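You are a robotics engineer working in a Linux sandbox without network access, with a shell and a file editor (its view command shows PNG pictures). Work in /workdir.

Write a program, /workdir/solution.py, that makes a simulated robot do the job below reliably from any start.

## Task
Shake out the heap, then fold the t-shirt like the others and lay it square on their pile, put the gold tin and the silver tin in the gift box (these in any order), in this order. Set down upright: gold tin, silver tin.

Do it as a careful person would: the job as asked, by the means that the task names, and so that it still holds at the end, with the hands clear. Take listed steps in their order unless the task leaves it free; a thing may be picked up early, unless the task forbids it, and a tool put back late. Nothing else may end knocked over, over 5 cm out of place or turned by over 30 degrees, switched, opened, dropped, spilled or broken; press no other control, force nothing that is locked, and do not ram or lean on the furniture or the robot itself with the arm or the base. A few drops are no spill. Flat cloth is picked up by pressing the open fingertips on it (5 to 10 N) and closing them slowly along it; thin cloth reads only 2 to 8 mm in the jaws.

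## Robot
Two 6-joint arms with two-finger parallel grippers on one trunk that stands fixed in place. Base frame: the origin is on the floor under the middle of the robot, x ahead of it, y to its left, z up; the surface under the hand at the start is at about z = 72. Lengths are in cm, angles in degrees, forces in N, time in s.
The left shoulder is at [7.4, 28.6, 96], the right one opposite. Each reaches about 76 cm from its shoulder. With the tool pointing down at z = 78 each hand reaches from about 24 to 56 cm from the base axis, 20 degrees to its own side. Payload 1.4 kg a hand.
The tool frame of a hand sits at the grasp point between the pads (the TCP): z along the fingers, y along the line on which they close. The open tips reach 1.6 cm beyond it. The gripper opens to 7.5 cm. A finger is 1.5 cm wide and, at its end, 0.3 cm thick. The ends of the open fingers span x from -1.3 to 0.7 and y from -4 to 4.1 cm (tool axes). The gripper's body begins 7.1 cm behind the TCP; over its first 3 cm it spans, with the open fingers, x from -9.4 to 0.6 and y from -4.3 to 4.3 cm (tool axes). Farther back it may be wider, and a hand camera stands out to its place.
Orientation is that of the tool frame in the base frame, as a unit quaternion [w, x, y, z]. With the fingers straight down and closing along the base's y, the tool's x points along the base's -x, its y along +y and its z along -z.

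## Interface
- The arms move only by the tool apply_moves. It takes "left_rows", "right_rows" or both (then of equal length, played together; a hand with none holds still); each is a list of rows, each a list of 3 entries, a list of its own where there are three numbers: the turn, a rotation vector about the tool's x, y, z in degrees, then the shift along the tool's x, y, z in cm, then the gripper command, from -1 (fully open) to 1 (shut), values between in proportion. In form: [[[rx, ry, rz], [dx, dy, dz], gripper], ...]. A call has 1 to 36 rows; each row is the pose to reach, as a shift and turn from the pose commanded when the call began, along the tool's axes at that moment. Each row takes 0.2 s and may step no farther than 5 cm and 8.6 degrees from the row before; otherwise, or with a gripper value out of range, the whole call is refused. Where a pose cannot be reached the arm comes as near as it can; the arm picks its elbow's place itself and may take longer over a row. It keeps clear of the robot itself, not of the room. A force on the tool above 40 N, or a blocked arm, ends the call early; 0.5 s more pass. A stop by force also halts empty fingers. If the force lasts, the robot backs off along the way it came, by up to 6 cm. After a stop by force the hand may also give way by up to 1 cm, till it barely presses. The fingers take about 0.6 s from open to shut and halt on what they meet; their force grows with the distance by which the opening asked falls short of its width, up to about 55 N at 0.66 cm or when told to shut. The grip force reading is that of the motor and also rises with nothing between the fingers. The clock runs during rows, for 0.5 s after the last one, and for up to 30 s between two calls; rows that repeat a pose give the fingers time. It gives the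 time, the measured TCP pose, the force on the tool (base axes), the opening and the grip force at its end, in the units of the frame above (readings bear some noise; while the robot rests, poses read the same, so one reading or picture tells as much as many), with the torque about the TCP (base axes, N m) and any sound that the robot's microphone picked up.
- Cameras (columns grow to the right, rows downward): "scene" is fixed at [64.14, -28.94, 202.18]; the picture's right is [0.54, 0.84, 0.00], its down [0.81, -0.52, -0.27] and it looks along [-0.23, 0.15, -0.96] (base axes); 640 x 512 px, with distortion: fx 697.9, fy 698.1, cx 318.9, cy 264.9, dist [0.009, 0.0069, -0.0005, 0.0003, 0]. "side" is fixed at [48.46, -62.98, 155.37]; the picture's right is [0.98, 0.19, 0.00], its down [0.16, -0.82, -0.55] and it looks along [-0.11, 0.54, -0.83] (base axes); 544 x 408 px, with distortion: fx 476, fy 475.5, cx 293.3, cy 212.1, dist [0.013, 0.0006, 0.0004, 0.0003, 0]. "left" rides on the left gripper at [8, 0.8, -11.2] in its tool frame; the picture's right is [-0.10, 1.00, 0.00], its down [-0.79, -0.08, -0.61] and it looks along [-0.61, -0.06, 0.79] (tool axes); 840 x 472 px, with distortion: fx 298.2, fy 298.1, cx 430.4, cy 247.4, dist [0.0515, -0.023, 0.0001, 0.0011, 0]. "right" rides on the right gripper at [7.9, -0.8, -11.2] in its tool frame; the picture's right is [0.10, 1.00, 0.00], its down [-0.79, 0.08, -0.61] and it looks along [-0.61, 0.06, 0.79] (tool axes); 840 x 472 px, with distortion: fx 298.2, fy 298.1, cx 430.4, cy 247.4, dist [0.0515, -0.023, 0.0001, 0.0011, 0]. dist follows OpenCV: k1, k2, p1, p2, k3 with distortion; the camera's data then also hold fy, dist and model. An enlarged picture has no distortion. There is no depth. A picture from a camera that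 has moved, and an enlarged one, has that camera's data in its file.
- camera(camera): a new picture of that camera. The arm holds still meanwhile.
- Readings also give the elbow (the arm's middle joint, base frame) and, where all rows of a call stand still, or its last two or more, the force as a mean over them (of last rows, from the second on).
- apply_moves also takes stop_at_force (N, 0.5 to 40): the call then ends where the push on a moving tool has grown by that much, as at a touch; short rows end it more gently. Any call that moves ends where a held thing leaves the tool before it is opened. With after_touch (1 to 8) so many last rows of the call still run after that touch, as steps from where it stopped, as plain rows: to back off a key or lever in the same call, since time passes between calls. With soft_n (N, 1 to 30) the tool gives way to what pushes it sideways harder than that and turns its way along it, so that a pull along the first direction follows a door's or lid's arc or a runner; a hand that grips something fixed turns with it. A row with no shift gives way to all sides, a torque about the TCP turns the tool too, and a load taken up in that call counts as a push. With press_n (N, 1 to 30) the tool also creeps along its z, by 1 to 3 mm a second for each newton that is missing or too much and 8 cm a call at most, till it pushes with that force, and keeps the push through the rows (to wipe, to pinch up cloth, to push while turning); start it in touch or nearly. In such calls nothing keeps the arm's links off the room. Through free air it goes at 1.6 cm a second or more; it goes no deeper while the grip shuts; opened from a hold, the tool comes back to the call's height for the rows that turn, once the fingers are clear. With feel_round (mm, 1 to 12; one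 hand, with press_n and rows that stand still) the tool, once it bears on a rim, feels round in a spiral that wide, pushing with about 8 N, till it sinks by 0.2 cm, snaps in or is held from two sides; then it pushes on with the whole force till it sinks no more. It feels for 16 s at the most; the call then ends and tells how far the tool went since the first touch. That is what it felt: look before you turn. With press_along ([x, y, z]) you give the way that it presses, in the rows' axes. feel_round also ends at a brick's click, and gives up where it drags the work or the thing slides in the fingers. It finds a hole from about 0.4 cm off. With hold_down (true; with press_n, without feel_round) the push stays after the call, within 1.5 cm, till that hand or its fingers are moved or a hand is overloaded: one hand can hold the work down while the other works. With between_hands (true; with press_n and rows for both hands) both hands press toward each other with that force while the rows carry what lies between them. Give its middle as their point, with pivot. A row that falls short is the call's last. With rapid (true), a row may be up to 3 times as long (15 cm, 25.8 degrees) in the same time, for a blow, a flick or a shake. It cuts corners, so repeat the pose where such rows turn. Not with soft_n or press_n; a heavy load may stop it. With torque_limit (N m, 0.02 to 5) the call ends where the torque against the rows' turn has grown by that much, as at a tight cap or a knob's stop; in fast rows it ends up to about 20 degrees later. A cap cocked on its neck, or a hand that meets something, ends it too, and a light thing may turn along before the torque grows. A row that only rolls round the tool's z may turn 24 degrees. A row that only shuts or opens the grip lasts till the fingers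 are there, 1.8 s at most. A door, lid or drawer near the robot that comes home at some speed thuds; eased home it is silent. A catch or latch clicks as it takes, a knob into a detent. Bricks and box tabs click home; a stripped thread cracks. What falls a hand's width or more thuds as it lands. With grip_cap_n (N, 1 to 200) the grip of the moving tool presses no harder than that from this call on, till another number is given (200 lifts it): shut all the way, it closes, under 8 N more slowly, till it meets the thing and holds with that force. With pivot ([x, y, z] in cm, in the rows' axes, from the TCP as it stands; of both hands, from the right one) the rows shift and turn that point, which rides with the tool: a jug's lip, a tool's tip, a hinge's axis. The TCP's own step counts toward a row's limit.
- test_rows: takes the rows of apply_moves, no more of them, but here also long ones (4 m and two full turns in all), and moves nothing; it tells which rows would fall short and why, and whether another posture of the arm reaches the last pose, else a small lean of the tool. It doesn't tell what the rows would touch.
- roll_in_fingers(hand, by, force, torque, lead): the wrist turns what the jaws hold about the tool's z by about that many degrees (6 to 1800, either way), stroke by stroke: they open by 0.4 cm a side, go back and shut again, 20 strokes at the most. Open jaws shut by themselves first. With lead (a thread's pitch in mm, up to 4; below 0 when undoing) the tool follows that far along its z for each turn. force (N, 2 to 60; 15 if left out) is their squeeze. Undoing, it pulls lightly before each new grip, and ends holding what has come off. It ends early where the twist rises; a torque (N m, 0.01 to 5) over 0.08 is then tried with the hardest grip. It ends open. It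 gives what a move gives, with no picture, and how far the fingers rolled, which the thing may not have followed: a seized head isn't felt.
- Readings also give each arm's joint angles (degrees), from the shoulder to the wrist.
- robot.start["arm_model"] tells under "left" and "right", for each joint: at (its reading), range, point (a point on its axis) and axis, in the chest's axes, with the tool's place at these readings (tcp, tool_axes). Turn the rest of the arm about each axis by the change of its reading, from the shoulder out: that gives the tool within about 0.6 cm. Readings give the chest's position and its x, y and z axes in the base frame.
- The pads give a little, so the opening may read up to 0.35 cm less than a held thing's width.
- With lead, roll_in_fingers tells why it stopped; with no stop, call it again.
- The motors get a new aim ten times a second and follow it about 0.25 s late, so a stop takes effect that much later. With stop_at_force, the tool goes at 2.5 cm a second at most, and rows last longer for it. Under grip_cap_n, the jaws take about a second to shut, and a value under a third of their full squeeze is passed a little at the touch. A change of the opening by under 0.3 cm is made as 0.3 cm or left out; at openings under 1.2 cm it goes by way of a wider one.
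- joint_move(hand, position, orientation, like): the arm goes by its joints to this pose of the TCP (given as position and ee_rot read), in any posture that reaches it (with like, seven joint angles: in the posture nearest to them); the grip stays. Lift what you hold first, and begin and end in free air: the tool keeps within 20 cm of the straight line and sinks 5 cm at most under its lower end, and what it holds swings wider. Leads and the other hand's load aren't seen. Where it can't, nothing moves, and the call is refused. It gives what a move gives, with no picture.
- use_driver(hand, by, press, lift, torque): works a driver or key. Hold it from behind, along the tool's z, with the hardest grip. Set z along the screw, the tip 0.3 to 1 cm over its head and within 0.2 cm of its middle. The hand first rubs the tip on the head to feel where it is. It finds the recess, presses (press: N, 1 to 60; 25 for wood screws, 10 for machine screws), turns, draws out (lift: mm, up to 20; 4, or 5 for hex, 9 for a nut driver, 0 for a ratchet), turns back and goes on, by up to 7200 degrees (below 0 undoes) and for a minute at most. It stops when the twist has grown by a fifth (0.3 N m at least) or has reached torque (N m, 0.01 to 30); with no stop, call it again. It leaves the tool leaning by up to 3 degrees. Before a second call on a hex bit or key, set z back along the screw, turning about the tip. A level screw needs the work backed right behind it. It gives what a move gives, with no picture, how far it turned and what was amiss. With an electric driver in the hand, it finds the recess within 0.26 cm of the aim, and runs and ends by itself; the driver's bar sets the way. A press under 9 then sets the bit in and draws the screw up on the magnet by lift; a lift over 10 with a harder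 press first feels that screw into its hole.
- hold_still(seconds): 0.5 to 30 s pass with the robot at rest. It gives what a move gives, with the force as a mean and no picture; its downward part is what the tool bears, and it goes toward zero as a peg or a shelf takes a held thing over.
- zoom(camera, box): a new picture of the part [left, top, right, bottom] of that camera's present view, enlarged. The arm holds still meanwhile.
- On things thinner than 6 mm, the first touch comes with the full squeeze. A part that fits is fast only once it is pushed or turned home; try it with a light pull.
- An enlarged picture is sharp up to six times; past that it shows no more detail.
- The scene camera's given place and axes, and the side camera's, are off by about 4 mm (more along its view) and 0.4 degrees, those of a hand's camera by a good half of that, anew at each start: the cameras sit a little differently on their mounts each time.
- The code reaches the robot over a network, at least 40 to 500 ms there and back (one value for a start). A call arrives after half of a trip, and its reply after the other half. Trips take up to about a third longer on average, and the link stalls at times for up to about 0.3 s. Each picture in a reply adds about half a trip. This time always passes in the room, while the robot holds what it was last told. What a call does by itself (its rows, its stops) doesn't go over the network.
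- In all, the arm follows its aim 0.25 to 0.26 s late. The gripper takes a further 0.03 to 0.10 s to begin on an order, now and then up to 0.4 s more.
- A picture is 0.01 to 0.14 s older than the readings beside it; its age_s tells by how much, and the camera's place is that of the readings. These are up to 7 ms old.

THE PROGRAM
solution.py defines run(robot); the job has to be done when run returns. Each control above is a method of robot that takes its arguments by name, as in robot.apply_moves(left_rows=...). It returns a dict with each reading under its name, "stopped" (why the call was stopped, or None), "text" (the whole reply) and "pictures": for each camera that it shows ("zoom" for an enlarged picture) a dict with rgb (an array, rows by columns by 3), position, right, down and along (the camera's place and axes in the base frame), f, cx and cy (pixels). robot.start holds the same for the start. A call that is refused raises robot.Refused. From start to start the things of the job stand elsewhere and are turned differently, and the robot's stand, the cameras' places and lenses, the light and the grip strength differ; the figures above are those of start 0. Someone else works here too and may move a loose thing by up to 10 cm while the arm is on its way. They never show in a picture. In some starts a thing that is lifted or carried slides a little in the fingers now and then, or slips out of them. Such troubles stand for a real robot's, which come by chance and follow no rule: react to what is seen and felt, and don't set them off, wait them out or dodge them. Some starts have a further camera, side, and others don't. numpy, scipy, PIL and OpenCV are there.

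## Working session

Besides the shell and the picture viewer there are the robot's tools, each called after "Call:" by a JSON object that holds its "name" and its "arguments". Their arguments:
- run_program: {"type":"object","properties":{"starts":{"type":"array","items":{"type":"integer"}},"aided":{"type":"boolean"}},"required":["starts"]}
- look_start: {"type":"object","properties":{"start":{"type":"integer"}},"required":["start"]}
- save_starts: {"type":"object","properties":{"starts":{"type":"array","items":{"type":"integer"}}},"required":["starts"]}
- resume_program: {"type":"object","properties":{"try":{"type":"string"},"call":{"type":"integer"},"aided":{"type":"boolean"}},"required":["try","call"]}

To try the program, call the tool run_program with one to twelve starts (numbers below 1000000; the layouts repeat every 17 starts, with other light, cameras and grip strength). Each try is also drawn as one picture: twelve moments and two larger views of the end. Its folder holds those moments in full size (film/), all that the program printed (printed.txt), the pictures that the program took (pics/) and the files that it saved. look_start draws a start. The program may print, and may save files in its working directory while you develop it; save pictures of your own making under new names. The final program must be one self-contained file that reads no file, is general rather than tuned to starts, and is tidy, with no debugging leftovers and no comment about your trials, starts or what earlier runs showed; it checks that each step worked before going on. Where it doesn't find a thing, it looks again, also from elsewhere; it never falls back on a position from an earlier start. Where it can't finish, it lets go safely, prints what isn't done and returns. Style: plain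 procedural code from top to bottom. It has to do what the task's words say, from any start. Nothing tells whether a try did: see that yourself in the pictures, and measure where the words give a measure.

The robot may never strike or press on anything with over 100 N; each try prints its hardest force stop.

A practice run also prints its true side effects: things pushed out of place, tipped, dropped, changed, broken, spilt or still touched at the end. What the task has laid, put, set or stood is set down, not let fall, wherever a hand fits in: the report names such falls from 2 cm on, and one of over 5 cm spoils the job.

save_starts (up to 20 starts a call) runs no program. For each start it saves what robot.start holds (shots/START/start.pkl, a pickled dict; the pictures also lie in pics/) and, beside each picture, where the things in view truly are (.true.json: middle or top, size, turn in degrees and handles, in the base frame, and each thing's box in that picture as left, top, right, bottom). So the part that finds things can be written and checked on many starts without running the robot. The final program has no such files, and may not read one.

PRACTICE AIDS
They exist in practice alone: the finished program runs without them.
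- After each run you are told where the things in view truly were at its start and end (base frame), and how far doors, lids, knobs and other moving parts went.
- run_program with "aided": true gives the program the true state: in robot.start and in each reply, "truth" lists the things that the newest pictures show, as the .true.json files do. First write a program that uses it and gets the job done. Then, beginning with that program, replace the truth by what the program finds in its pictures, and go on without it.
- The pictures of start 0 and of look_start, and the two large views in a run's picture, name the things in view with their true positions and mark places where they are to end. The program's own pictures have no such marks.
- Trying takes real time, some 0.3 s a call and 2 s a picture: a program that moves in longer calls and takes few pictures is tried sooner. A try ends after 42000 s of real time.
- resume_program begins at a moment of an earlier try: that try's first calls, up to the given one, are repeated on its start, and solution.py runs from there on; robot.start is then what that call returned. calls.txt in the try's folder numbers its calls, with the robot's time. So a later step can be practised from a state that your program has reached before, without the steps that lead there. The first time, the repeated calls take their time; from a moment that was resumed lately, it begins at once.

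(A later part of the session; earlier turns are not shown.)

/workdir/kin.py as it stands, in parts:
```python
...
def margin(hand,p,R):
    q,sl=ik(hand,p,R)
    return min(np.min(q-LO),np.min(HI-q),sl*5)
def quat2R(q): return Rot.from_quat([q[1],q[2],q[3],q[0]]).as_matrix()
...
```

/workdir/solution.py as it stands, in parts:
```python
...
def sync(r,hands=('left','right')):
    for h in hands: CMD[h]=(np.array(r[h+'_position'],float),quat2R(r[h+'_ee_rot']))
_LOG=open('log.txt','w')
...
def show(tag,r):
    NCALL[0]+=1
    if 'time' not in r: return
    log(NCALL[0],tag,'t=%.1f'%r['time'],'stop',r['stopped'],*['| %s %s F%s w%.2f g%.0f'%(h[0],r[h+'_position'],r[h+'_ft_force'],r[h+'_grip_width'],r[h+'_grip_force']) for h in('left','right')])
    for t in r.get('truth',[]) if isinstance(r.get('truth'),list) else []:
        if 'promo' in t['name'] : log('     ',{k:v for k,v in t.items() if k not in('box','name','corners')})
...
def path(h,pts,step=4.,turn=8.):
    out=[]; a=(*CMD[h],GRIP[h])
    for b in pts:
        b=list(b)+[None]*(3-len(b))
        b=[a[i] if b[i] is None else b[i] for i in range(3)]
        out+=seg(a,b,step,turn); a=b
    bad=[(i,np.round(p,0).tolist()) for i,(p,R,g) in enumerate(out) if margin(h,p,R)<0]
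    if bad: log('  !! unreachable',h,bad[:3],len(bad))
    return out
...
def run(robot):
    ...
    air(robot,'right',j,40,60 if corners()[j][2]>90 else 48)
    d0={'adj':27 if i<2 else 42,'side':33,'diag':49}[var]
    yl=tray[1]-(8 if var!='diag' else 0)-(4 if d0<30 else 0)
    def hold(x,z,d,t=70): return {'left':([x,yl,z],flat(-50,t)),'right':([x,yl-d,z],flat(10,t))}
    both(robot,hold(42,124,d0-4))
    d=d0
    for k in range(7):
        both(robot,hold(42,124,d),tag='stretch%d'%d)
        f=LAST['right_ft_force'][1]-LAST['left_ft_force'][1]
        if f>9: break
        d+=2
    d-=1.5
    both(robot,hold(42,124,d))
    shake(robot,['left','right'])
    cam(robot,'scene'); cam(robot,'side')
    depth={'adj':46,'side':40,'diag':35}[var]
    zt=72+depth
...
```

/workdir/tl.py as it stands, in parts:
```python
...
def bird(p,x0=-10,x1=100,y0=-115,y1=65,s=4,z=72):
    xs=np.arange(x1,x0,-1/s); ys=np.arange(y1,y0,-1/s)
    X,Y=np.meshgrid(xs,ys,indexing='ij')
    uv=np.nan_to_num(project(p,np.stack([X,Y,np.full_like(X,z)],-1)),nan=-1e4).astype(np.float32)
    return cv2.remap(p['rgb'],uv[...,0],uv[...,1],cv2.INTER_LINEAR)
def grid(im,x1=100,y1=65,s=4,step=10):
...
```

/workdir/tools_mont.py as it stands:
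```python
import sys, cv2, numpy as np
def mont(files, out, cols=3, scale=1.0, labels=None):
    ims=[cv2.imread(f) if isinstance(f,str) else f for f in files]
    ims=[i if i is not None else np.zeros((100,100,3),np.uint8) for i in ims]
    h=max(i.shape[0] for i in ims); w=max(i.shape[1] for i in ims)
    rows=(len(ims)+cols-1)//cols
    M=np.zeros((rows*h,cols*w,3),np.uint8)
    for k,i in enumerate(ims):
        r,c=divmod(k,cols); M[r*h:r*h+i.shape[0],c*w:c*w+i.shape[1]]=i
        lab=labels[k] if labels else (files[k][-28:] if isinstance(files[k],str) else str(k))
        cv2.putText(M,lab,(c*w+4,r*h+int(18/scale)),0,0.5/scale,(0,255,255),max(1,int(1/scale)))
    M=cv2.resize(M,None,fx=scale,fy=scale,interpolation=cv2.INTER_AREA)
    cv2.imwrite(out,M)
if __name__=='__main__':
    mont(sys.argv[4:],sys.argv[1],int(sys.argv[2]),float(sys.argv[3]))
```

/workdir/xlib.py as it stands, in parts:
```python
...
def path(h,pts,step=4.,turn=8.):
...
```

View /workdir/start0/pics/000_scene.png

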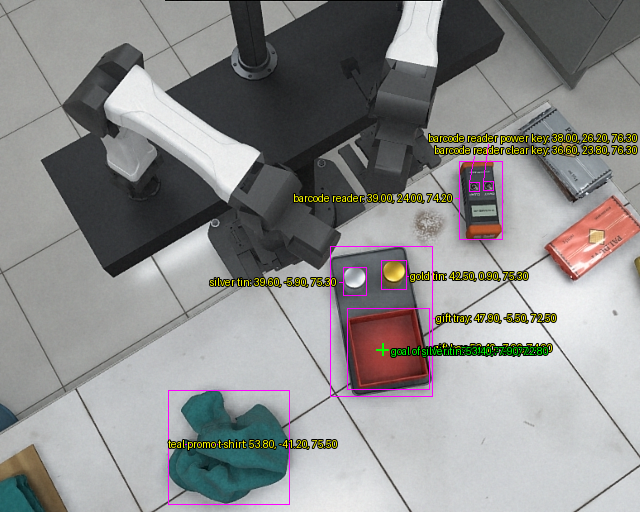

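View /workdir/start0/pics/000_side.png

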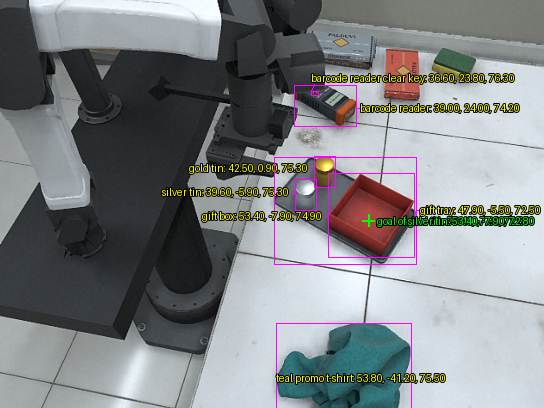

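```bash
cd /workdir && cat > tmp/lay.py <<'E'
import json,pickle,numpy as np,sys
sys.path.insert(0,'.')
from tl import *
from tools_mont import mont
ims=[]
for s in range(17):
    S=pickle.load(open(f'shots/{s}/start.pkl','rb'))
    T={}
    for c in S['pictures']:
        for t in json.load(open(f'shots/{s}/pics/000_{c}.true.json'))['things']: T[t['name']]=t
    g=lambda n:(np.round(T[n]['centre'][:2]).astype(int).tolist(),round(T[n].get('turn',T[n].get('yaw',0)) or 0)) if n in T else None
    print(s,'reader',g('barcode reader'),'tray',g('gift tray'),'heap',g('teal promo t-shirt'),'cam',np.round(S['pictures']['scene']['position']).astype(int).tolist(),'side' in S['pictures'] and np.round(S['pictures']['side']['position']).astype(int).tolist())
    p=S['pictures']['scene']
    for k in ('position','right','down','along'): p[k]=np.array(p[k],float)
    ims.append(grid(bird(p,0,100,-95,65,2.4),100,65,2.4,20)[:,:,::-1].copy())
print(T['gift tray'])
mont(ims,'tmp/lay.png',4,1.0,[str(i) for i in range(17)])
E
python3 tmp/lay.py
```

```text
0 reader ([39, 24], -30) tray ([48, -6], -113) heap ([54, -41], 0) cam [64, -29, 202] [48, -63, 155]
1 reader ([34, 29], -30) tray ([41, 0], -102) heap ([45, -39], 0) cam [31, -35, 169] [72, 36, 141]
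2 reader ([34, 34], -30) tray ([41, 5], -102) heap ([46, -32], 0) cam [45, 33, 178] [101, 30, 145]
3 reader ([34, 34], -30) tray ([41, 6], -88) heap ([45, -34], 0) cam [48, 5, 168] [71, 67, 167]
4 reader ([34, 19], -30) tray ([41, -9], -98) heap ([49, -46], 0) cam [47, -20, 171] [117, -37, 168]
5 reader ([39, 39], -30) tray ([48, 9], -79) heap ([50, -29], 0) cam [82, -13, 204] [82, -46, 145]
6 reader ([39, 29], -30) tray ([44, 2], -94) heap ([53, -38], 0) cam [55, -38, 204] [101, -3, 138]
7 reader ([39, 24], -30) tray ([47, -7], -110) heap ([51, -42], 0) cam [63, -7, 181] [110, 76, 166]
8 reader ([39, 19], -30) tray ([46, -6], -84) heap ([53, -48], 0) cam [24, -4, 185] [93, 35, 154]
9 reader ([29, 34], -30) tray ([36, 9], -81) heap ([40, -34], 0) cam [52, 20, 176] [73, -51, 144]
10 reader ([39, 29], -30) tray ([45, 2], -83) heap ([53, -38], 0) cam [19, -29, 169] [48, 43, 147]
11 reader ([44, 19], -30) tray ([50, -10], -90) heap ([56, -47], 0) cam [25, -9, 169] [102, -30, 142]
12 reader ([29, 24], -30) tray ([36, -6], -111) heap ([44, -41], 0) cam [12, -28, 170] [84, -25, 147]
13 reader ([39, 19], -30) tray ([46, -9], -101) heap ([51, -47], 0) cam [47, -29, 171] [72, 39, 131]
14 reader ([34, 29], -30) tray ([43, 1], -76) heap ([49, -36], 0) cam [19, -18, 205] [128, -3, 155]
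15 reader ([39, 29], -30) tray ([44, 2], -90) heap ([53, -38], 0) cam [50, 0, 206] [64, 32, 152]
16 reader ([48, 0], -75) tray ([30, -26], -137) heap ([12, -56], 0) cam [12, 20, 177] [99, 3, 140]
{'name': 'gift tray', 'centre': [29.7, -26.3, 72.5], 'size': [15.0, 27.0, 1.1], 'yaw': -137.0, 'tilt': 0, 'foot_top_z': [72.0, 73.1], 'box': [99, 267, 261, 371]}
```

View /workdir/tmp/lay.png

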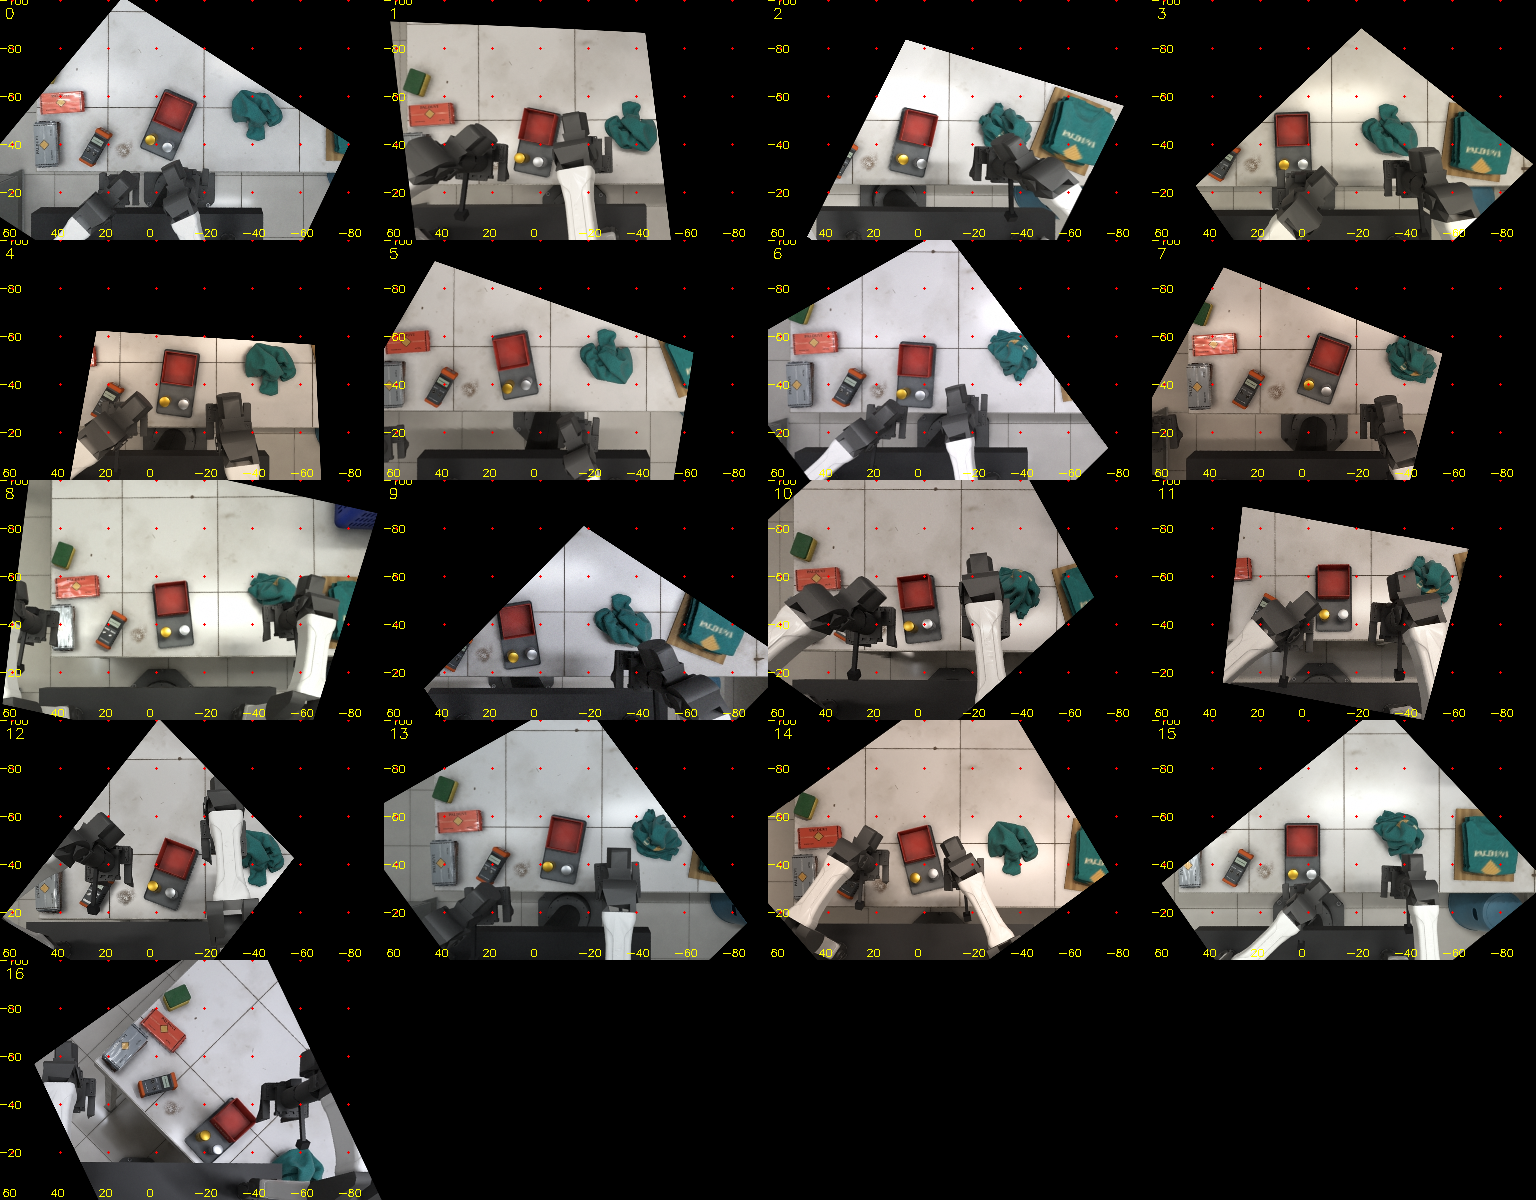

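```bash
cd /workdir && mkdir -p src && cat > src/a_motion.py <<'E'
import math

import cv2
import numpy as np
from scipy.spatial.transform import Rotation

TABLE = 72.0
HANDS = ('left', 'right')
SIDE = {'left': 1, 'right': -1}
OTHER = {'left': 'right', 'right': 'left'}
JOINT_LOW = (-148, -88, 2, -88, 2, -118)
JOINT_HIGH = (173, 118, 175, 88, 178, 118)

# A hand's pose is [x, y, z, bearing, tilt, roll, opening]: the fingers lean by
# tilt from straight down toward the bearing; with roll 0 the jaws close level.
X, Y, Z, BEARING, TILT, ROLL, OPENING = range(7)
aimed = {}
reading = {}


class Failed(Exception):
    pass


# ---------------------------------------------------------------- geometry

def unit(degrees):
    return np.array([math.cos(math.radians(degrees)), math.sin(math.radians(degrees))])


def heading(v):
    return math.degrees(math.atan2(v[1], v[0]))


def wrap(degrees, period=360.0):
    return (degrees + period / 2) % period - period / 2


def tool_axes(bearing, tilt, roll):
    cb, sb, ct, st, cr, sr = (f(math.radians(a)) for a in (bearing, tilt, roll) for f in (math.cos, math.sin))
    x, y = (-ct * cb, -ct * sb, -st), (-sb, cb, 0.0)
    return ([cr * a - sr * b for a, b in zip(x, y)], [cr * b + sr * a for a, b in zip(x, y)],
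            [st * cb, st * sb, -ct])


def rotation(pose):
    return np.array(tool_axes(*pose[BEARING:OPENING])).T


def joint_margin(hand, pose):
    """Degrees left to the nearest joint limit or to the stretched arm."""
    side = SIDE[hand]
    x, _, z = tool_axes(*pose[BEARING:OPENING])
    wrist = [pose[i] - 4.4 * x[i] - 16.63 * z[i] - o for i, o in enumerate((6, 30 * side, 96))]
    swing = math.atan2(wrist[1], wrist[0])
    c, s = math.cos(swing), math.sin(swing)
    sideways = math.asin(max(-1, min(1, c * z[1] - s * z[0])))
    pitch = math.atan2(-z[2], c * z[0] + s * z[1])
    pitch += 2 * math.pi * (pitch < -math.pi / 2)
    out = math.hypot(wrist[0], wrist[1]) - 7.4 * math.cos(pitch) - 2
    up = wrist[2] + 7.4 * math.sin(pitch)
    upper, fore, span = 26.4, 25.22, max(math.hypot(out, up), 2.0)
    if span >= upper + fore:
        return 5 * (upper + fore - span)
    shoulder = math.atan2(out, up) - math.acos((upper ** 2 + span ** 2 - fore ** 2) / (2 * upper * span))
    elbow = math.pi + 0.24 - math.acos((upper ** 2 + fore ** 2 - span ** 2) / (2 * upper * fore))
    x0 = (-math.sin(pitch) * c, -math.sin(pitch) * s, -math.cos(pitch))
    y0 = (z[1] * x0[2] - z[2] * x0[1], z[2] * x0[0] - z[0] * x0[2], z[0] * x0[1] - z[1] * x0[0])
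    roll = math.atan2(sum(a * b for a, b in zip(x, y0)), sum(a * b for a, b in zip(x, x0)))
    joints = (-side * swing, shoulder, elbow, pitch - shoulder - elbow + math.pi / 2,
              math.pi / 2 + side * sideways, -side * roll)
    return min(5 * (upper + fore - span),
               *(min(math.degrees(q) - low, high - math.degrees(q))
                 for q, low, high in zip(joints, JOINT_LOW, JOINT_HIGH)))


def outward(hand, point):
    return heading((point[0] - 6, point[1] - 30 * SIDE[hand]))


def with_reach(hand, pose, margin=6):
    """The pose with the nearest tilt that the arm reaches, or None."""
    trial = [float(v) for v in pose]
    for change in range(0, 111, 2):
        for tilt in (pose[TILT] + change, pose[TILT] - change):
            trial[TILT] = tilt
            if -10 <= tilt <= 110 and joint_margin(hand, trial) > margin:
                return np.array(trial)
    return None


def at(hand, point, bearing=None, tilt=0, roll=0, opening=None):
    pose = np.array([*point, outward(hand, point) if bearing is None else bearing, tilt, roll,
                     np.nan if opening is None else opening], float)
    reached = with_reach(hand, pose)
    return pose if reached is None else reached


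def shifted(pose, by=(0, 0, 0), opening=None):
    pose = np.array(pose, float)
    pose[:3] += by
    if opening is not None:
        pose[OPENING] = opening
    return pose


# ------------------------------------------------------------------ motion

def position(hand):
    return np.array(reading[hand + '_position'], float)


def gap(hand):
    return reading[hand + '_grip_width']


def take_measured_pose(hand):
    w, x, y, z = reading[hand + '_ee_rot']
    axes = Rotation.from_quat([x, y, z, w]).as_matrix()
    tilt = math.degrees(math.acos(np.clip(-axes[2, 2], -1, 1)))
    bearing = heading(axes[:2, 2])
    plain = np.array(tool_axes(bearing, tilt, 0))
    roll = math.degrees(math.atan2(-axes[:, 0] @ plain[1], axes[:, 0] @ plain[0]))
    if tilt < 4:
        bearing, tilt, roll = heading(-axes[:2, 0]), 0, 0
    opening = aimed[hand][OPENING] if hand in aimed else gap(hand)
    aimed[hand] = np.array([*position(hand), bearing, tilt, roll, opening])


def play(robot, rows, **options):
    """Plays one pose a row for each hand; False if the rows were cut short."""
    count = len(next(iter(rows.values())))
    for first in range(0, count, 36):
        arguments = {}
        for hand, poses in rows.items():
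            base = rotation(aimed[hand]).T
            arguments[hand + '_rows'] = [
                [Rotation.from_matrix(base @ rotation(p)).as_rotvec(degrees=True).tolist(),
                 (base @ (p[:3] - aimed[hand][:3])).tolist(), float(np.clip(1 - p[OPENING] / 3.75, -1, 1))]
                for p in poses[first:first + 36]]
            aimed[hand] = poses[first:first + 36][-1].copy()
        reading.update(robot.apply_moves(**arguments, **options))
        astray = any(np.linalg.norm(position(hand) - aimed[hand][:3]) > 9 for hand in rows)
        if reading['stopped'] or astray:
            for hand in rows:
                turning = astray or np.abs(rows[hand][first] - aimed[hand])[BEARING:OPENING].max() > 1
                if turning:
                    take_measured_pose(hand)
                aimed[hand][:3] = position(hand)
            return False
    return True


def plan(legs, step, turn):
    """Rows along straight legs, each a dict of poses, with the tilt kept within reach."""
    hands = [hand for hand in HANDS if any(hand in leg for leg in legs)]
    now = {hand: aimed[hand] for hand in hands}
    rows = {hand: [] for hand in hands}
    for leg in legs:
        goal = {hand: np.where(np.isnan(leg.get(hand, now[hand])), now[hand], leg.get(hand, now[hand]))
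                for hand in hands}
        parts = 1 + int(max(np.abs((goal[h] - now[h])[:OPENING] / [3, 3, 3, 8, 8, 8]).max() for h in hands))
        tracks, effort = {}, np.zeros(parts)
        for hand in hands:
            track = np.linspace(now[hand], goal[hand], parts + 1)
            for pose in track[1:]:
                reached = with_reach(hand, pose, 3)
                if reached is not None:
                    pose[TILT] = reached[TILT]
            turns = Rotation.from_matrix([rotation(pose) for pose in track])
            effort = np.maximum(effort, np.maximum(np.linalg.norm(np.diff(track[:, :3], axis=0), axis=1) / step,
                                                   np.degrees((turns[:-1].inv() * turns[1:]).magnitude()) / turn))
            tracks[hand] = track
        effort = np.concatenate([[0], np.cumsum(effort + 1e-6)])
        moments = np.linspace(0, effort[-1], max(int(math.ceil(effort[-1])), leg.get('rows', 1)) + 1)[1:]
        for hand in hands:
            rows[hand] += list(np.stack([np.interp(moments, effort, column) for column in tracks[hand].T], 1))
            now[hand] = tracks[hand][-1]
    return rows


def move(robot, *legs, step=4.7, turn=7.9, loaded=False, **options):
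    """Moves along the legs; unless loaded, from where the hands are read to be."""
    if not loaded:
        for hand in HANDS:
            if any(hand in leg for leg in legs):
                aimed[hand][:3] = position(hand)
    return play(robot, plan(legs, step, turn), **options)
E
cat > src/b_vision.py <<'E'


# ------------------------------------------------------------------ vision

PIXELS = 4
MAP_X, MAP_Y = np.meshgrid(np.arange(-40, 100, 1 / PIXELS), np.arange(-110, 70, 1 / PIXELS), indexing='ij')
MAP = np.stack([MAP_X, MAP_Y], -1).astype(np.float32)


def project(picture, points):
    offset = np.asarray(points, np.float32) - np.float32(picture['position'])
    depth = offset @ np.float32(picture['along'])
    depth = np.where(depth < 1, np.nan, depth)
    x, y = offset @ np.float32(picture['right']) / depth, offset @ np.float32(picture['down']) / depth
    k1, k2, p1, p2, k3 = picture.get('dist', (0, 0, 0, 0, 0))
    r2 = x * x + y * y
    scale = np.where(r2 > 3.2, np.nan, 1 + r2 * (k1 + r2 * (k2 + r2 * k3)))
    u = x * scale + 2 * p1 * x * y + p2 * (r2 + 2 * x * x)
    v = y * scale + p1 * (r2 + 2 * y * y) + 2 * p2 * x * y
    return np.stack([picture['cx'] + picture['f'] * u, picture['cy'] + picture.get('fy', picture['f']) * v], -1)


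def balanced(picture):
    """The colours scaled so that the light table is white."""
    rgb = cv2.GaussianBlur(picture['rgb'], (0, 0), 0.7).astype(np.float32)
    sample = rgb[::4, ::4].reshape(-1, 3)
    sample = sample[sample.min(1) > 0.6 * sample.max(1)]
    light = sample[sample.sum(1) >= np.percentile(sample.sum(1), 60)]
    return rgb / np.median(light, 0)


def top_view(picture, z):
    """The picture as a map of the level z; black where it shows nothing."""
    pixels = project(picture, np.dstack([MAP, np.full_like(MAP[..., 0], z)]))
    return cv2.remap(balanced(picture), np.nan_to_num(pixels, nan=-99).astype(np.float32), None, cv2.INTER_LINEAR)


def teal(rgb):
    r, g, b = rgb[..., 0], rgb[..., 1], rgb[..., 2]
    return (g - r > 0.18 * (g + r)) & (b > 0.8 * g) & (b < 1.2 * g) & (g > 0.05)


def disc(radius):
    size = 2 * int(round(radius * PIXELS)) + 1
    return cv2.getStructuringElement(cv2.MORPH_ELLIPSE, (size, size))


def morph(mask, operation, radius):
    return cv2.morphologyEx(mask.astype(np.uint8), operation, disc(radius)) > 0


def patches(mask, least):
    """The connected patches of at least that area, largest first, with their holes filled."""
    outlines = cv2.findContours(mask.astype(np.uint8), cv2.RETR_EXTERNAL, cv2.CHAIN_APPROX_NONE)[0]
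    outlines = [o for o in outlines if cv2.contourArea(o) >= least * PIXELS ** 2]
    return [cv2.drawContours(np.zeros(mask.shape, np.uint8), [o], -1, 1, -1) > 0
            for o in sorted(outlines, key=cv2.contourArea, reverse=True)]


def snap(robot, camera):
    return robot.camera(camera=camera)['pictures'][camera]
E
cat > src/x_debug.py <<'E'


import os, time
START = int(os.getcwd().split('start')[-1].split('_')[0]) if 'start' in os.getcwd() else 0
_LOG = open('log.txt', 'w')
NCALL = [0]
TRUTH = {}
def log(*a):
    print(*[np.round(v, 1).tolist() if isinstance(v, np.ndarray) else round(float(v), 2) if isinstance(v, (float, np.floating)) else v for v in a], file=_LOG, flush=True)
def note_truth(r):
    for t in r.get('truth', []) if isinstance(r.get('truth'), list) else []:
        TRUTH[t['name']] = t
def shirt_truth():
    return TRUTH.get('teal promo t-shirt', {})
class Spy:
    def __init__(s, robot):
        s.robot = robot; s.start = robot.start; s.Refused = robot.Refused; s.t0 = time.time(); note_truth(robot.start)
    def __getattr__(s, name):
        def call(**k):
            import sys
            f = sys._getframe(1); names = []
            while f and f.f_code.co_name != 'run':
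                if f.f_code.co_name not in ('play', 'move', 'snap', '<listcomp>', '<dictcomp>'): names.append(f.f_code.co_name)
                f = f.f_back
            r = getattr(s.robot, name)(**k); NCALL[0] += 1; note_truth(r)
            tag = '%d %s' % (NCALL[0], '<'.join(names[:2]))
            if name == 'apply_moves':
                parts = []
                for h in HANDS:
                    if h + '_rows' in k:
                        w, x, y, z = r[h + '_ee_rot']
                        e = np.degrees((Rotation.from_quat([x, y, z, w]).inv() * Rotation.from_matrix(rotation(aimed[h]))).magnitude())
                        parts.append('%s %s b%.0f t%.0f err%s %.0fdeg F%s w%.2f' % (h[0], np.round(aimed[h][:3], 1).tolist(), aimed[h][3], aimed[h][4], np.round(np.array(r[h + '_position']) - aimed[h][:3], 1).tolist(), e, r[h + '_ft_force'], r[h + '_grip_width']))
                log(tag, 't=%.1f' % r['time'], 'real %.0f' % (time.time() - s.t0), 'n', len(k.get('left_rows') or k.get('right_rows')), r['stopped'] or '', ' | '.join(parts))
                if r['stopped'] or 'short' in r['text']: log('    TEXT', r['text'][:300].replace('\n', ' | '))
            else:
                t = shirt_truth()
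                log(tag, name, k.get('camera', ''), *([np.array(t['own_corners']).round().astype(int).tolist(), 'neck', t.get('neck'), 'open', t.get('lies_open')] if t and k.get('camera') == 'scene' and 'own_corners' in t else []))
            return r
        return call
def dump(name, view, masks=(), points=(), box=(10, 95, -75, 45)):
    im = np.clip(view * 215, 0, 255).astype(np.uint8)[:, :, ::-1].copy()
    for m, c in zip(masks, ((0, 255, 255), (255, 0, 255), (0, 128, 255))):
        cv2.drawContours(im, cv2.findContours(m.astype(np.uint8), cv2.RETR_LIST, cv2.CHAIN_APPROX_NONE)[0], -1, c, 1)
    px = lambda p: (int((p[1] + 110) * PIXELS), int((p[0] + 40) * PIXELS))
    for p in points: cv2.circle(im, px(p), 4, (0, 0, 255), -1)
    t = shirt_truth()
    if 'own_corners' in t:
        for i, p in enumerate(t['own_corners']): cv2.circle(im, px(p), 3, (255, 128, 0) if i < 2 else (255, 255, 255), -1)
        if t.get('neck'): cv2.circle(im, px(t['neck']), 3, (0, 255, 0), -1)
    a, b = px((box[0], box[2])), px((box[1], box[3]))
    cv2.imwrite('v_%03d_%s.png' % (NCALL[0], name), im[a[1]:b[1], a[0]:b[0]][::-1, ::-1])
E
cat > src/e5.py <<'E'


place = {}
def parked(hand, opening=None):
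    return at(hand, (28, 40, 100) if hand == 'left' else (20, -56, 100), opening=opening)
def pinch_pose(hand, spot, bearing=None, tilt=0):
    pose = at(hand, (*spot, TABLE + 2), bearing, tilt)
    pose[:3] = np.array([*spot, TABLE + 0.3]) - 1.6 * rotation(pose)[:, 2]
    return pose
def pinch(robot, spots, width=4.0):
    tilt = max(pinch_pose(h, s)[TILT] for h, s in spots.items())
    poses = {h: pinch_pose(h, s, None, tilt) for h, s in spots.items()}
    move(robot, {h: shifted(p, (0, 0, 8), width) for h, p in poses.items()})
    move(robot, {h: shifted(p, (0, 0, 0.5), width) for h, p in poses.items()}, step=3)
    openings = [width] * 4 + list(np.linspace(width, 0, 7)[1:]) + [0, 0]
    play(robot, {h: [shifted(aimed[h], opening=o) for o in openings] for h in poses}, press_n=6,
         press_along=[math.sin(math.radians(tilt)), 0, math.cos(math.radians(tilt))])
    for h in poses: aimed[h][:3] = position(h)
    return all(gap(h) > 0.08 for h in poses)
def shake(robot, hands, times=2):
    play(robot, {h: [shifted(aimed[h], (0, 0, -10)), aimed[h]] * times for h in hands}, rapid=True)
def let_go(robot, hands):
    move(robot, {**{h: shifted(aimed[h], opening=3.5) for h in hands}, 'rows': 2}, {h: shifted(aimed[h], (0, 0, 10), 3.5) for h in hands}, {h: parked(h) for h in hands}, loaded=True)
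def see(robot, name):
    view = top_view(snap(robot, 'scene'), TABLE + 1)
    mask = morph(teal(view), cv2.MORPH_CLOSE, 0.75) & (MAP_X > place['edge'] - 1) & (MAP_Y > -54)
    found = patches(mask, 20)
    return view, found[0] if found else mask
def tip_spot(mask, score, radius=3.5):
    points = MAP[mask]
    tip = points[np.argmax(score(points))]
    return points[np.linalg.norm(points - tip, axis=1) < radius].mean(0), tip
def tension():
    return reading['right_ft_force'][1] - reading['left_ft_force'][1]
def pair(x, z, width, middle, tilt=0, bearing=12):
    return {h: at(h, (x, middle + SIDE[h] * width / 2, z), -SIDE[h] * bearing, tilt) for h in HANDS}
def stretch(robot, width, z, middle):
    move(robot, {h: shifted(aimed[h], (0, 0, 6)) for h in HANDS}, pair(44, z, width - 5, middle))
    width -= 2
    for k in range(8):
        move(robot, pair(44, z, width, middle), loaded=True)
        if tension() > 8: break
        width += 2
    width = position('left')[1] - position('right')[1]
    log('stretched', width, tension())
    move(robot, pair(44, z, width, middle), loaded=True)
    shake(robot, HANDS)
    return width
def lay(robot, width, depth, middle, x0, x1):
    move(robot, pair(x0, TABLE + depth + 4, width, middle), loaded=True)
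    move(robot, pair(x0, TABLE + depth, width, middle), pair(x1, TABLE + 4, width, middle), step=4, loaded=True)
def which(p):
    c = np.array(shirt_truth()['own_corners']); d = np.linalg.norm(c[:, :2] - p[:2], axis=1)
    return int(d.argmin()), round(float(d.min()), 1)

def run(robot):
    robot = Spy(robot); reading.update(robot.start)
    for h in HANDS: take_measured_pose(h)
    move(robot, {h: parked(h) for h in HANDS}); snap(robot, 'scene'); snap(robot, 'side')
    tray = TRUTH['gift tray']; bx, by = TRUTH['barcode reader']['centre'][:2]; edge = place['edge'] = bx - 11
    axis = tray['yaw'] + 90; rim = np.array(tray['centre'][:2]) - 13.3 * unit(axis)
    goal = np.array([bx + 12, by - 4]); tilt = at('left', (*goal, 74.5), 0, 0, -85)[TILT]
    def rim_pose(xy, axis, z, opening): return np.array([*xy, z, axis, tilt, -90 if axis > -5 else 90, opening])
    best = max((-90, 90), key=lambda r: min(joint_margin('left', [*rim, 74.5, axis, tilt, r]), joint_margin('left', [*goal, 74.5, 0, tilt, r])))
    def rim_pose(xy, axis, z, opening): return np.array([*xy, z, axis, tilt, best, opening])
    move(robot, {'left': rim_pose(rim, axis, 86, 3)}); move(robot, {'left': rim_pose(rim, axis, 77, 3)})
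    move(robot, {'left': rim_pose(rim, axis, 71, 3)}, stop_at_force=5)
    z = position('left')[2]
    move(robot, {'left': shifted(aimed['left'], (0, 0, 0.1))}, {'left': shifted(aimed['left'], (0, 0, 0.1), 0), 'rows': 4})
    move(robot, {'left': rim_pose((goal[0], rim[1] + 6), 0, z + 0.6, 0)}, {'left': rim_pose(goal, 0, z + 0.6, 0)}, step=2, turn=4)
    let_go(robot, ['left'])
    view, mask = see(robot, 'heap'); dump('heap', view)
    log('tray', TRUTH['gift tray']['centre'], TRUTH['gift tray']['yaw'], 'wanted', goal + [13.3, 0])
    middle = min(0, by - 38)
    c = shirt_truth()['centre'][:2]
    move(robot, {'right': at('right', (*c, 90), opening=4)})
    move(robot, {'right': at('right', (*c, 77.5), opening=4)}, step=3)
    move(robot, {'right': shifted(aimed['right'], opening=0), 'rows': 4})
    hand = 'right'; xl = max(42, edge + 13)
    for k in range(5):
        s = SIDE[hand]; other = OTHER[hand]
        y0, y1 = (middle + 22, middle - 36) if hand == 'right' else (middle - 30, middle + 26)
        move(robot, {hand: shifted(aimed[hand], (0, 0, 10))}, {hand: at(hand, (xl, aimed[hand][Y] * .5 + middle * .5, 131))})
        shake(robot, [hand])
        if gap(hand) < 0.08: print('lost'); return
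        move(robot, {hand: at(hand, (xl, y0, 128))}, {hand: at(hand, (xl, y1, TABLE + 5))})
        view, mask = see(robot, 'strip')
        spot, tip = tip_spot(mask, lambda p: -s * p[:, 1] - 0.0 * p[:, 0])
        length = float(np.linalg.norm(tip - position(hand)[:2]))
        dump('strip', view, [mask], [spot]); log('strip', k, 'length', length, 'held', which(position(hand)), 'tip', which(tip))
        if not pinch(robot, {other: spot}):
            log('missed'); let_go(robot, [other]); continue
        if k >= 1 and length > 50 or k == 3: break
        let_go(robot, [hand]); hand = other
    width = stretch(robot, np.linalg.norm(position('left') - position('right')), TABLE + 44, middle)
    snap(robot, 'side'); snap(robot, 'scene')
    ends = [which(position(h)) for h in HANDS]; log('ends', ends)
    outward_lay = START % 2 == 0
    if outward_lay: lay(robot, width, 36, middle, edge + 3, min(edge + 40, 66))
    else: lay(robot, width, 36, middle, 64, edge + 3)
    held = {h: position(h)[:2] for h in HANDS}
    let_go(robot, HANDS)
    view, mask = see(robot, 'diag'); snap(robot, 'side')
    sgn = -1 if outward_lay else 1
    apex, tip = tip_spot(mask, lambda p: sgn * p[:, 0])
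    near = min(HANDS, key=lambda h: np.linalg.norm(held[h] - tip))
    corner = tip_spot(mask, lambda p: SIDE[near] * p[:, 1] - 0.7 * sgn * p[:, 0])[0]
    dump('diag', view, [mask], [apex, corner]); log('apex', which(tip), 'corner', which(corner))
    spots = {near: corner, OTHER[near]: apex}
    if pinch_pose(OTHER[near], apex)[TILT] > 44 or joint_margin(OTHER[near], pinch_pose(OTHER[near], apex)) < 0 or (corner[1] - apex[1]) * SIDE[near] < 5:
        far = OTHER[near]; spots = {near: apex, far: tip_spot(mask, lambda p: SIDE[far] * p[:, 1] - 0.7 * sgn * p[:, 0])[0]}; log('other pair')
    if not pinch(robot, spots): print('missed pair'); return
    width = stretch(robot, np.linalg.norm(position('left') - position('right')), TABLE + 54, middle)
    snap(robot, 'side'); snap(robot, 'scene')
    ends2 = [which(position(h)) for h in HANDS]; log('ends', ends2)
    lay(robot, width, 45, middle, 68, edge + 1)
    let_go(robot, HANDS)
    view, mask = see(robot, 'side'); snap(robot, 'side'); dump('side', view, [mask])
    print(ends, ends2, 'open', shirt_truth().get('lies_open'), 't', reading['time'])
E
cat > dry.py <<'E'
"""dry run: a fake robot that only checks rows and reach"""
import sys,os,pickle,json,runpy,numpy as np
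from kin import *
st=int(sys.argv[1]); os.makedirs(f'tmp/dry_start{st}',exist_ok=True)
S=pickle.load(open(f'shots/{st%17}/start.pkl','rb'))
S['truth']=[t for c in S['pictures'] for t in json.load(open(f'shots/{st%17}/pics/000_{c}.true.json'))['things']]
class Robot:
    class Refused(Exception): pass
    def __init__(s):
        s.start=S; s.t=0; s.n=0; s.P={h:(np.array(S[h+'_position']),quat2R(S[h+'_ee_rot'])) for h in('left','right')}
    def reply(s):
        r=dict(S); r['time']=s.t; r['stopped']=None; r['text']=''
        for h,(p,R) in s.P.items():
            q=Rot.from_matrix(R).as_quat(); r[h+'_position']=p.round(2).tolist(); r[h+'_ee_rot']=[q[3],*q[:3]]; r[h+'_grip_width']=0.3
        r['right_ft_force']=[0,9,0]
        return r
    def apply_moves(s,rapid=False,**k):
        s.n+=1
        for h in('left','right'):
            rows=k.get(h+'_rows')
            if not rows: continue
            assert len(rows)<=36
            a=(np.zeros(3),Rot.identity()); f=3 if rapid else 1; p,R=s.P[h]; bad=[]
            for rv,d,g in rows:
                b=(np.array(d),Rot.from_rotvec(rv,degrees=True))
                assert np.linalg.norm(b[0]-a[0])<=5*f and np.degrees((a[1].inv()*b[1]).magnitude())<=8.6*f and -1<=g<=1,(h,a[0],b[0],g,np.degrees((a[1].inv()*b[1]).magnitude()))
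                a=b
                if margin(h,p+R@a[0],R@a[1].as_matrix())<0: bad.append(np.round(p+R@a[0]).tolist())
            if bad: print('call',s.n,'unreachable',h,len(bad),bad[0],bad[-1])
            s.P[h]=(p+R@a[0],R@a[1].as_matrix()); n=len(rows)
        s.t+=.2*n+.8
        return s.reply()
    def camera(s,camera): s.t+=.4; s.n+=1; return {'pictures':{camera:S['pictures'][camera]}}
    def zoom(s,camera,box): s.n+=1; return {'pictures':{'zoom':S['pictures'][camera]}}
src=os.path.abspath('solution.py'); os.chdir(f'tmp/dry_start{st}')
R=Robot(); runpy.run_path(src)['run'](R); print('time',R.t)
E
cat src/a_motion.py src/b_vision.py src/x_debug.py src/e5.py > solution.py; for s in 3 11 4; do time python3 dry.py $s; done; head -40 tmp/dry_start11/log.txt | cut -c1-170
```

```text
call 24 unreachable left 26 [42.0, -27.0, 129.0] [42.0, -28.0, 123.0]
[(1, 59.3), (3, 4.1)] [(1, 33.5), (1, 21.4)] open 0.17 t 117.80000000000004
time 118.60000000000005
call 18 unreachable left 13 [56.0, -26.0, 86.0] [63.0, -44.0, 83.0]
call 19 unreachable left 3 [63.0, -44.0, 80.0] [63.0, -44.0, 74.0]
call 20 unreachable left 12 [63.0, -44.0, 74.0] [63.0, -44.0, 74.0]
call 22 unreachable left 14 [63.0, -44.0, 78.0] [45.0, -31.0, 131.0]
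call 23 unreachable left 4 [45.0, -31.0, 121.0] [45.0, -31.0, 131.0]
call 24 unreachable left 19 [46.0, -35.0, 130.0] [46.0, -32.0, 112.0]
call 40 unreachable left 10 [50.0, -33.0, 85.0] [54.0, -47.0, 82.0]
call 41 unreachable left 3 [54.0, -47.0, 80.0] [54.0, -47.0, 74.0]
call 42 unreachable left 12 [54.0, -47.0, 74.0] [54.0, -47.0, 74.0]
call 43 unreachable left 10 [54.0, -47.0, 77.0] [49.0, -32.0, 102.0]
call 49 unreachable left 13 [58.0, -14.0, 123.0] [67.0, -14.0, 121.0]
call 50 unreachable left 14 [67.0, -14.0, 119.0] [63.0, -14.0, 111.0]
[(1, 57.5), (3, 5.9)] [(1, 34.1), (1, 23.6)] open 0.17 t 126.20000000000007
time 127.00000000000009
call 18 unreachable left 10 [45.0, -33.0, 84.0] [47.0, -39.0, 83.0]
call 19 unreachable left 3 [47.0, -39.0, 80.0] [47.0, -39.0, 74.0]
call 20 unreachable left 12 [47.0, -39.0, 74.0] [47.0, -39.0, 74.0]
call 22 unreachable left 27 [47.0, -39.0, 78.0] [42.0, -29.0, 128.0]
call 23 unreachable left 2 [42.0, -29.0, 128.0] [41.0, -28.0, 131.0]
call 24 unreachable left 4 [41.0, -28.0, 121.0] [41.0, -28.0, 131.0]
call 25 unreachable left 21 [41.0, -32.0, 130.0] [42.0, -35.0, 115.0]
call 42 unreachable left 11 [50.0, -31.0, 85.0] [53.0, -40.0, 83.0]
call 43 unreachable left 3 [53.0, -40.0, 80.0] [53.0, -40.0, 74.0]
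call 44 unreachable left 12 [53.0, -40.0, 74.0] [53.0, -40.0, 74.0]
call 45 unreachable left 12 [53.0, -40.0, 77.0] [50.0, -31.0, 94.0]
call 51 unreachable left 13 [61.0, -10.0, 122.0] [67.0, -11.0, 121.0]
call 52 unreachable left 13 [67.0, -11.0, 119.0] [65.0, -11.0, 115.0]
[(3, 52.4), (1, 5.5)] [(3, 31.9), (3, 14.9)] open 0.17 t 133.40000000000006
time 134.20000000000007
1  t=2.6 real 0 n 9  l [28.0, 40.0, 100.0] b24 t0 err[-0.0, 0.0, -0.2] 1deg F[-0.1, -0.2, -0.9] w0.30 | r [20.0, -56.0, 100.0] b-62 t2 err[0.0, 0.0, -0.2] 0deg F[0, 9, 0]
2  camera scene [[56, -54, 72], [54, -46, 74], [66, -46, 72], [49, -52, 72]] neck [61.1, -37.8, 72.3] open 0.17
3  camera side
4  t=7.2 real 0 n 15  l [37.0, -9.5, 86.0] b0 t12 err[0.2, -0.1, 0.4] 1deg F[-0.1, -0.2, -0.9] w0.30
5  t=8.6 real 0 n 3  l [37.0, -9.5, 77.0] b0 t6 err[0.1, -0.1, -0.0] 1deg F[-0.1, -0.2, -0.9] w0.30
6  t=9.8 real 0 n 2  l [37.0, -9.5, 71.0] b0 t6 err[0.1, -0.0, 0.0] 1deg F[-0.1, -0.2, -0.9] w0.30
7  t=11.6 real 0 n 5  l [37.0, -9.5, 71.1] b0 t6 err[0.0, 0.0, 0.0] 1deg F[-0.1, -0.2, -0.9] w0.30
8  t=16.4 real 0 n 20  l [56.0, 15.0, 71.6] b0 t6 err[-0.0, 0.0, 0.1] 1deg F[-0.1, -0.2, -0.9] w0.30
9 let_go t=21.2 real 0 n 20  l [28.0, 40.0, 100.0] b24 t0 err[-0.3, 0.2, -0.4] 1deg F[-0.1, -0.2, -0.9] w0.30
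10 see camera scene [[56, -54, 72], [54, -46, 74], [66, -46, 72], [49, -52, 72]] neck [61.1, -37.8, 72.3] open 0.17
tray [50.3, -9.5, 72.5] -90.0 wanted [69.3, 15.0]
11  t=24.2 real 0 n 9  r [56.3, -47.1, 90.0] b-19 t20 err[-0.0, 0.1, 0.0] 0deg F[0, 9, 0] w0.30
12  t=26.0 real 0 n 5  r [56.3, -47.1, 77.5] b-19 t14 err[-0.0, 0.1, 0.0] 0deg F[0, 9, 0] w0.30
13  t=27.6 real 0 n 4  r [56.3, -47.1, 77.5] b-19 t14 err[0.0, 0.0, 0.0] 0deg F[0, 9, 0] w0.30
14  t=31.0 real 0 n 13  r [46.0, -33.0, 131.0] b-4 t70 err[0.1, -0.4, 0.1] 0deg F[0, 9, 0] w0.30
15 shake t=32.6 real 0 n 4  r [46.0, -33.0, 131.0] b-4 t70 err[0.1, -0.4, 0.1] 0deg F[0, 9, 0] w0.30
16  t=38.4 real 0 n 25  r [46.0, -55.0, 77.0] b-32 t0 err[-0.1, 0.4, -0.2] 0deg F[0, 9, 0] w0.30
17 see camera scene [[56, -54, 72], [54, -46, 74], [66, -46, 72], [49, -52, 72]] neck [61.1, -37.8, 72.3] open 0.17
strip 0 length 21.49 held (3, 3.4) tip (2, 5.7)
18 pinch t=46.0 real 0 n 32  l [63.2, -43.6, 81.9] b-52 t0 err[0.2, -0.1, 0.9] 1deg F[-0.1, -0.2, -0.9] w0.30
19 pinch t=47.4 real 0 n 3  l [63.2, -43.6, 74.4] b-52 t0 err[0.1, -0.0, 0.0] 1deg F[-0.1, -0.2, -0.9] w0.30
20 pinch t=50.6 real 0 n 12  l [63.2, -43.6, 74.4] b-52 t0 err[0.1, -0.0, 0.0] 1deg F[-0.1, -0.2, -0.9] w0.30
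21 let_go t=53.8 real 0 n 12  r [20.0, -56.0, 100.0] b-62 t2 err[-0.1, 0.2, -0.1] 0deg F[0, 9, 0] w0.30
22  t=57.4 real 0 n 14  l [46.0, -31.3, 131.0] b-57 t0 err[-0.7, 0.3, -0.3] 1deg F[-0.1, -0.2, -0.9] w0.30
23 shake t=59.0 real 0 n 4  l [46.0, -31.3, 131.0] b-57 t0 err[-0.7, 0.3, -0.3] 1deg F[-0.1, -0.2, -0.9] w0.30
24  t=66.4 real 0 n 33  l [46.0, 7.0, 77.0] b-30 t0 err[0.6, -0.3, -0.2] 1deg F[-0.1, -0.2, -0.9] w0.30
25 see camera scene [[56, -54, 72], [54, -46, 74], [66, -46, 72], [49, -52, 72]] neck [61.1, -37.8, 72.3] open 0.17
strip 1 length 60.7 held (1, 53.1) tip (0, 3.5)
26 pinch t=69.4 real 0 n 9  r [54.2, -53.0, 81.9] b-26 t14 err[-0.0, 0.1, -0.0] 0deg F[0, 9, 0] w0.30
27 pinch t=70.8 real 0 n 3  r [54.2, -53.0, 74.4] b-26 t14 err[-0.0, 0.1, -0.0] 0deg F[0, 9, 0] w0.30
28 pinch t=74.0 real 0 n 12  r [54.2, -53.0, 74.4] b-26 t14 err[-0.0, 0.1, -0.0] 0deg F[0, 9, 0] w0.30
29 stretch t=77.0 real 0 n 11  l [44.0, 8.6, 116.0] b-12 t44 err[-0.5, 0.2, -0.0] 1deg F[-0.1, -0.2, -0.9] w0.30 | r [44.0, -46.6, 116.0] b12 t46 err[0.1, -0.3, 0.1] 0deg
30 stretch t=78.0 real 0 n 1  l [44.0, 10.1, 116.0] b-12 t42 err[-0.5, 0.2, -0.1] 1deg F[-0.1, -0.2, -0.9] w0.30 | r [44.0, -48.1, 116.0] b12 t46 err[0.1, -0.3, 0.1] 0deg
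stretched 58.75 9.2
31 stretch t=79.0 real 0 n 1  l [44.0, 10.4, 116.0] b-12 t42 err[-0.5, 0.2, -0.1] 1deg F[-0.1, -0.2, -0.9] w0.30 | r [44.0, -48.4, 116.0] b12 t46 err[0.1, -0.3, 0.1] 0deg
32 shake<stretch t=80.6 real 0 n 4  l [44.0, 10.4, 116.0] b-12 t42 err[-0.5, 0.2, -0.1] 1deg F[-0.1, -0.2, -0.9] w0.30 | r [44.0, -48.4, 116.0] b12 t46 err[0.1, -0.3, 0.1
33  camera side
34  camera scene [[56, -54, 72], [54, -46, 74], [66, -46, 72], [49, -52, 72]] neck [61.1, -37.8, 72.3] open 0.17
ends [(1, 57.5), (3, 5.9)]
35 lay t=83.2 real 0 n 5  l [64.0, 10.4, 112.0] b-12 t64 err[-0.4, 0.2, 0.2] 1deg F[-0.1, -0.2, -0.9] w0.30 | r [64.0, -48.4, 112.0] b12 t68 err[0.1, -0.3, 0.0] 0deg F[0,
real	0m0.863s
user	0m0.776s
sys	0m0.176s

real	0m0.669s
user	0m0.778s
sys	0m0.109s

real	0m0.662s
user	0m0.788s
sys	0m0.091s
```

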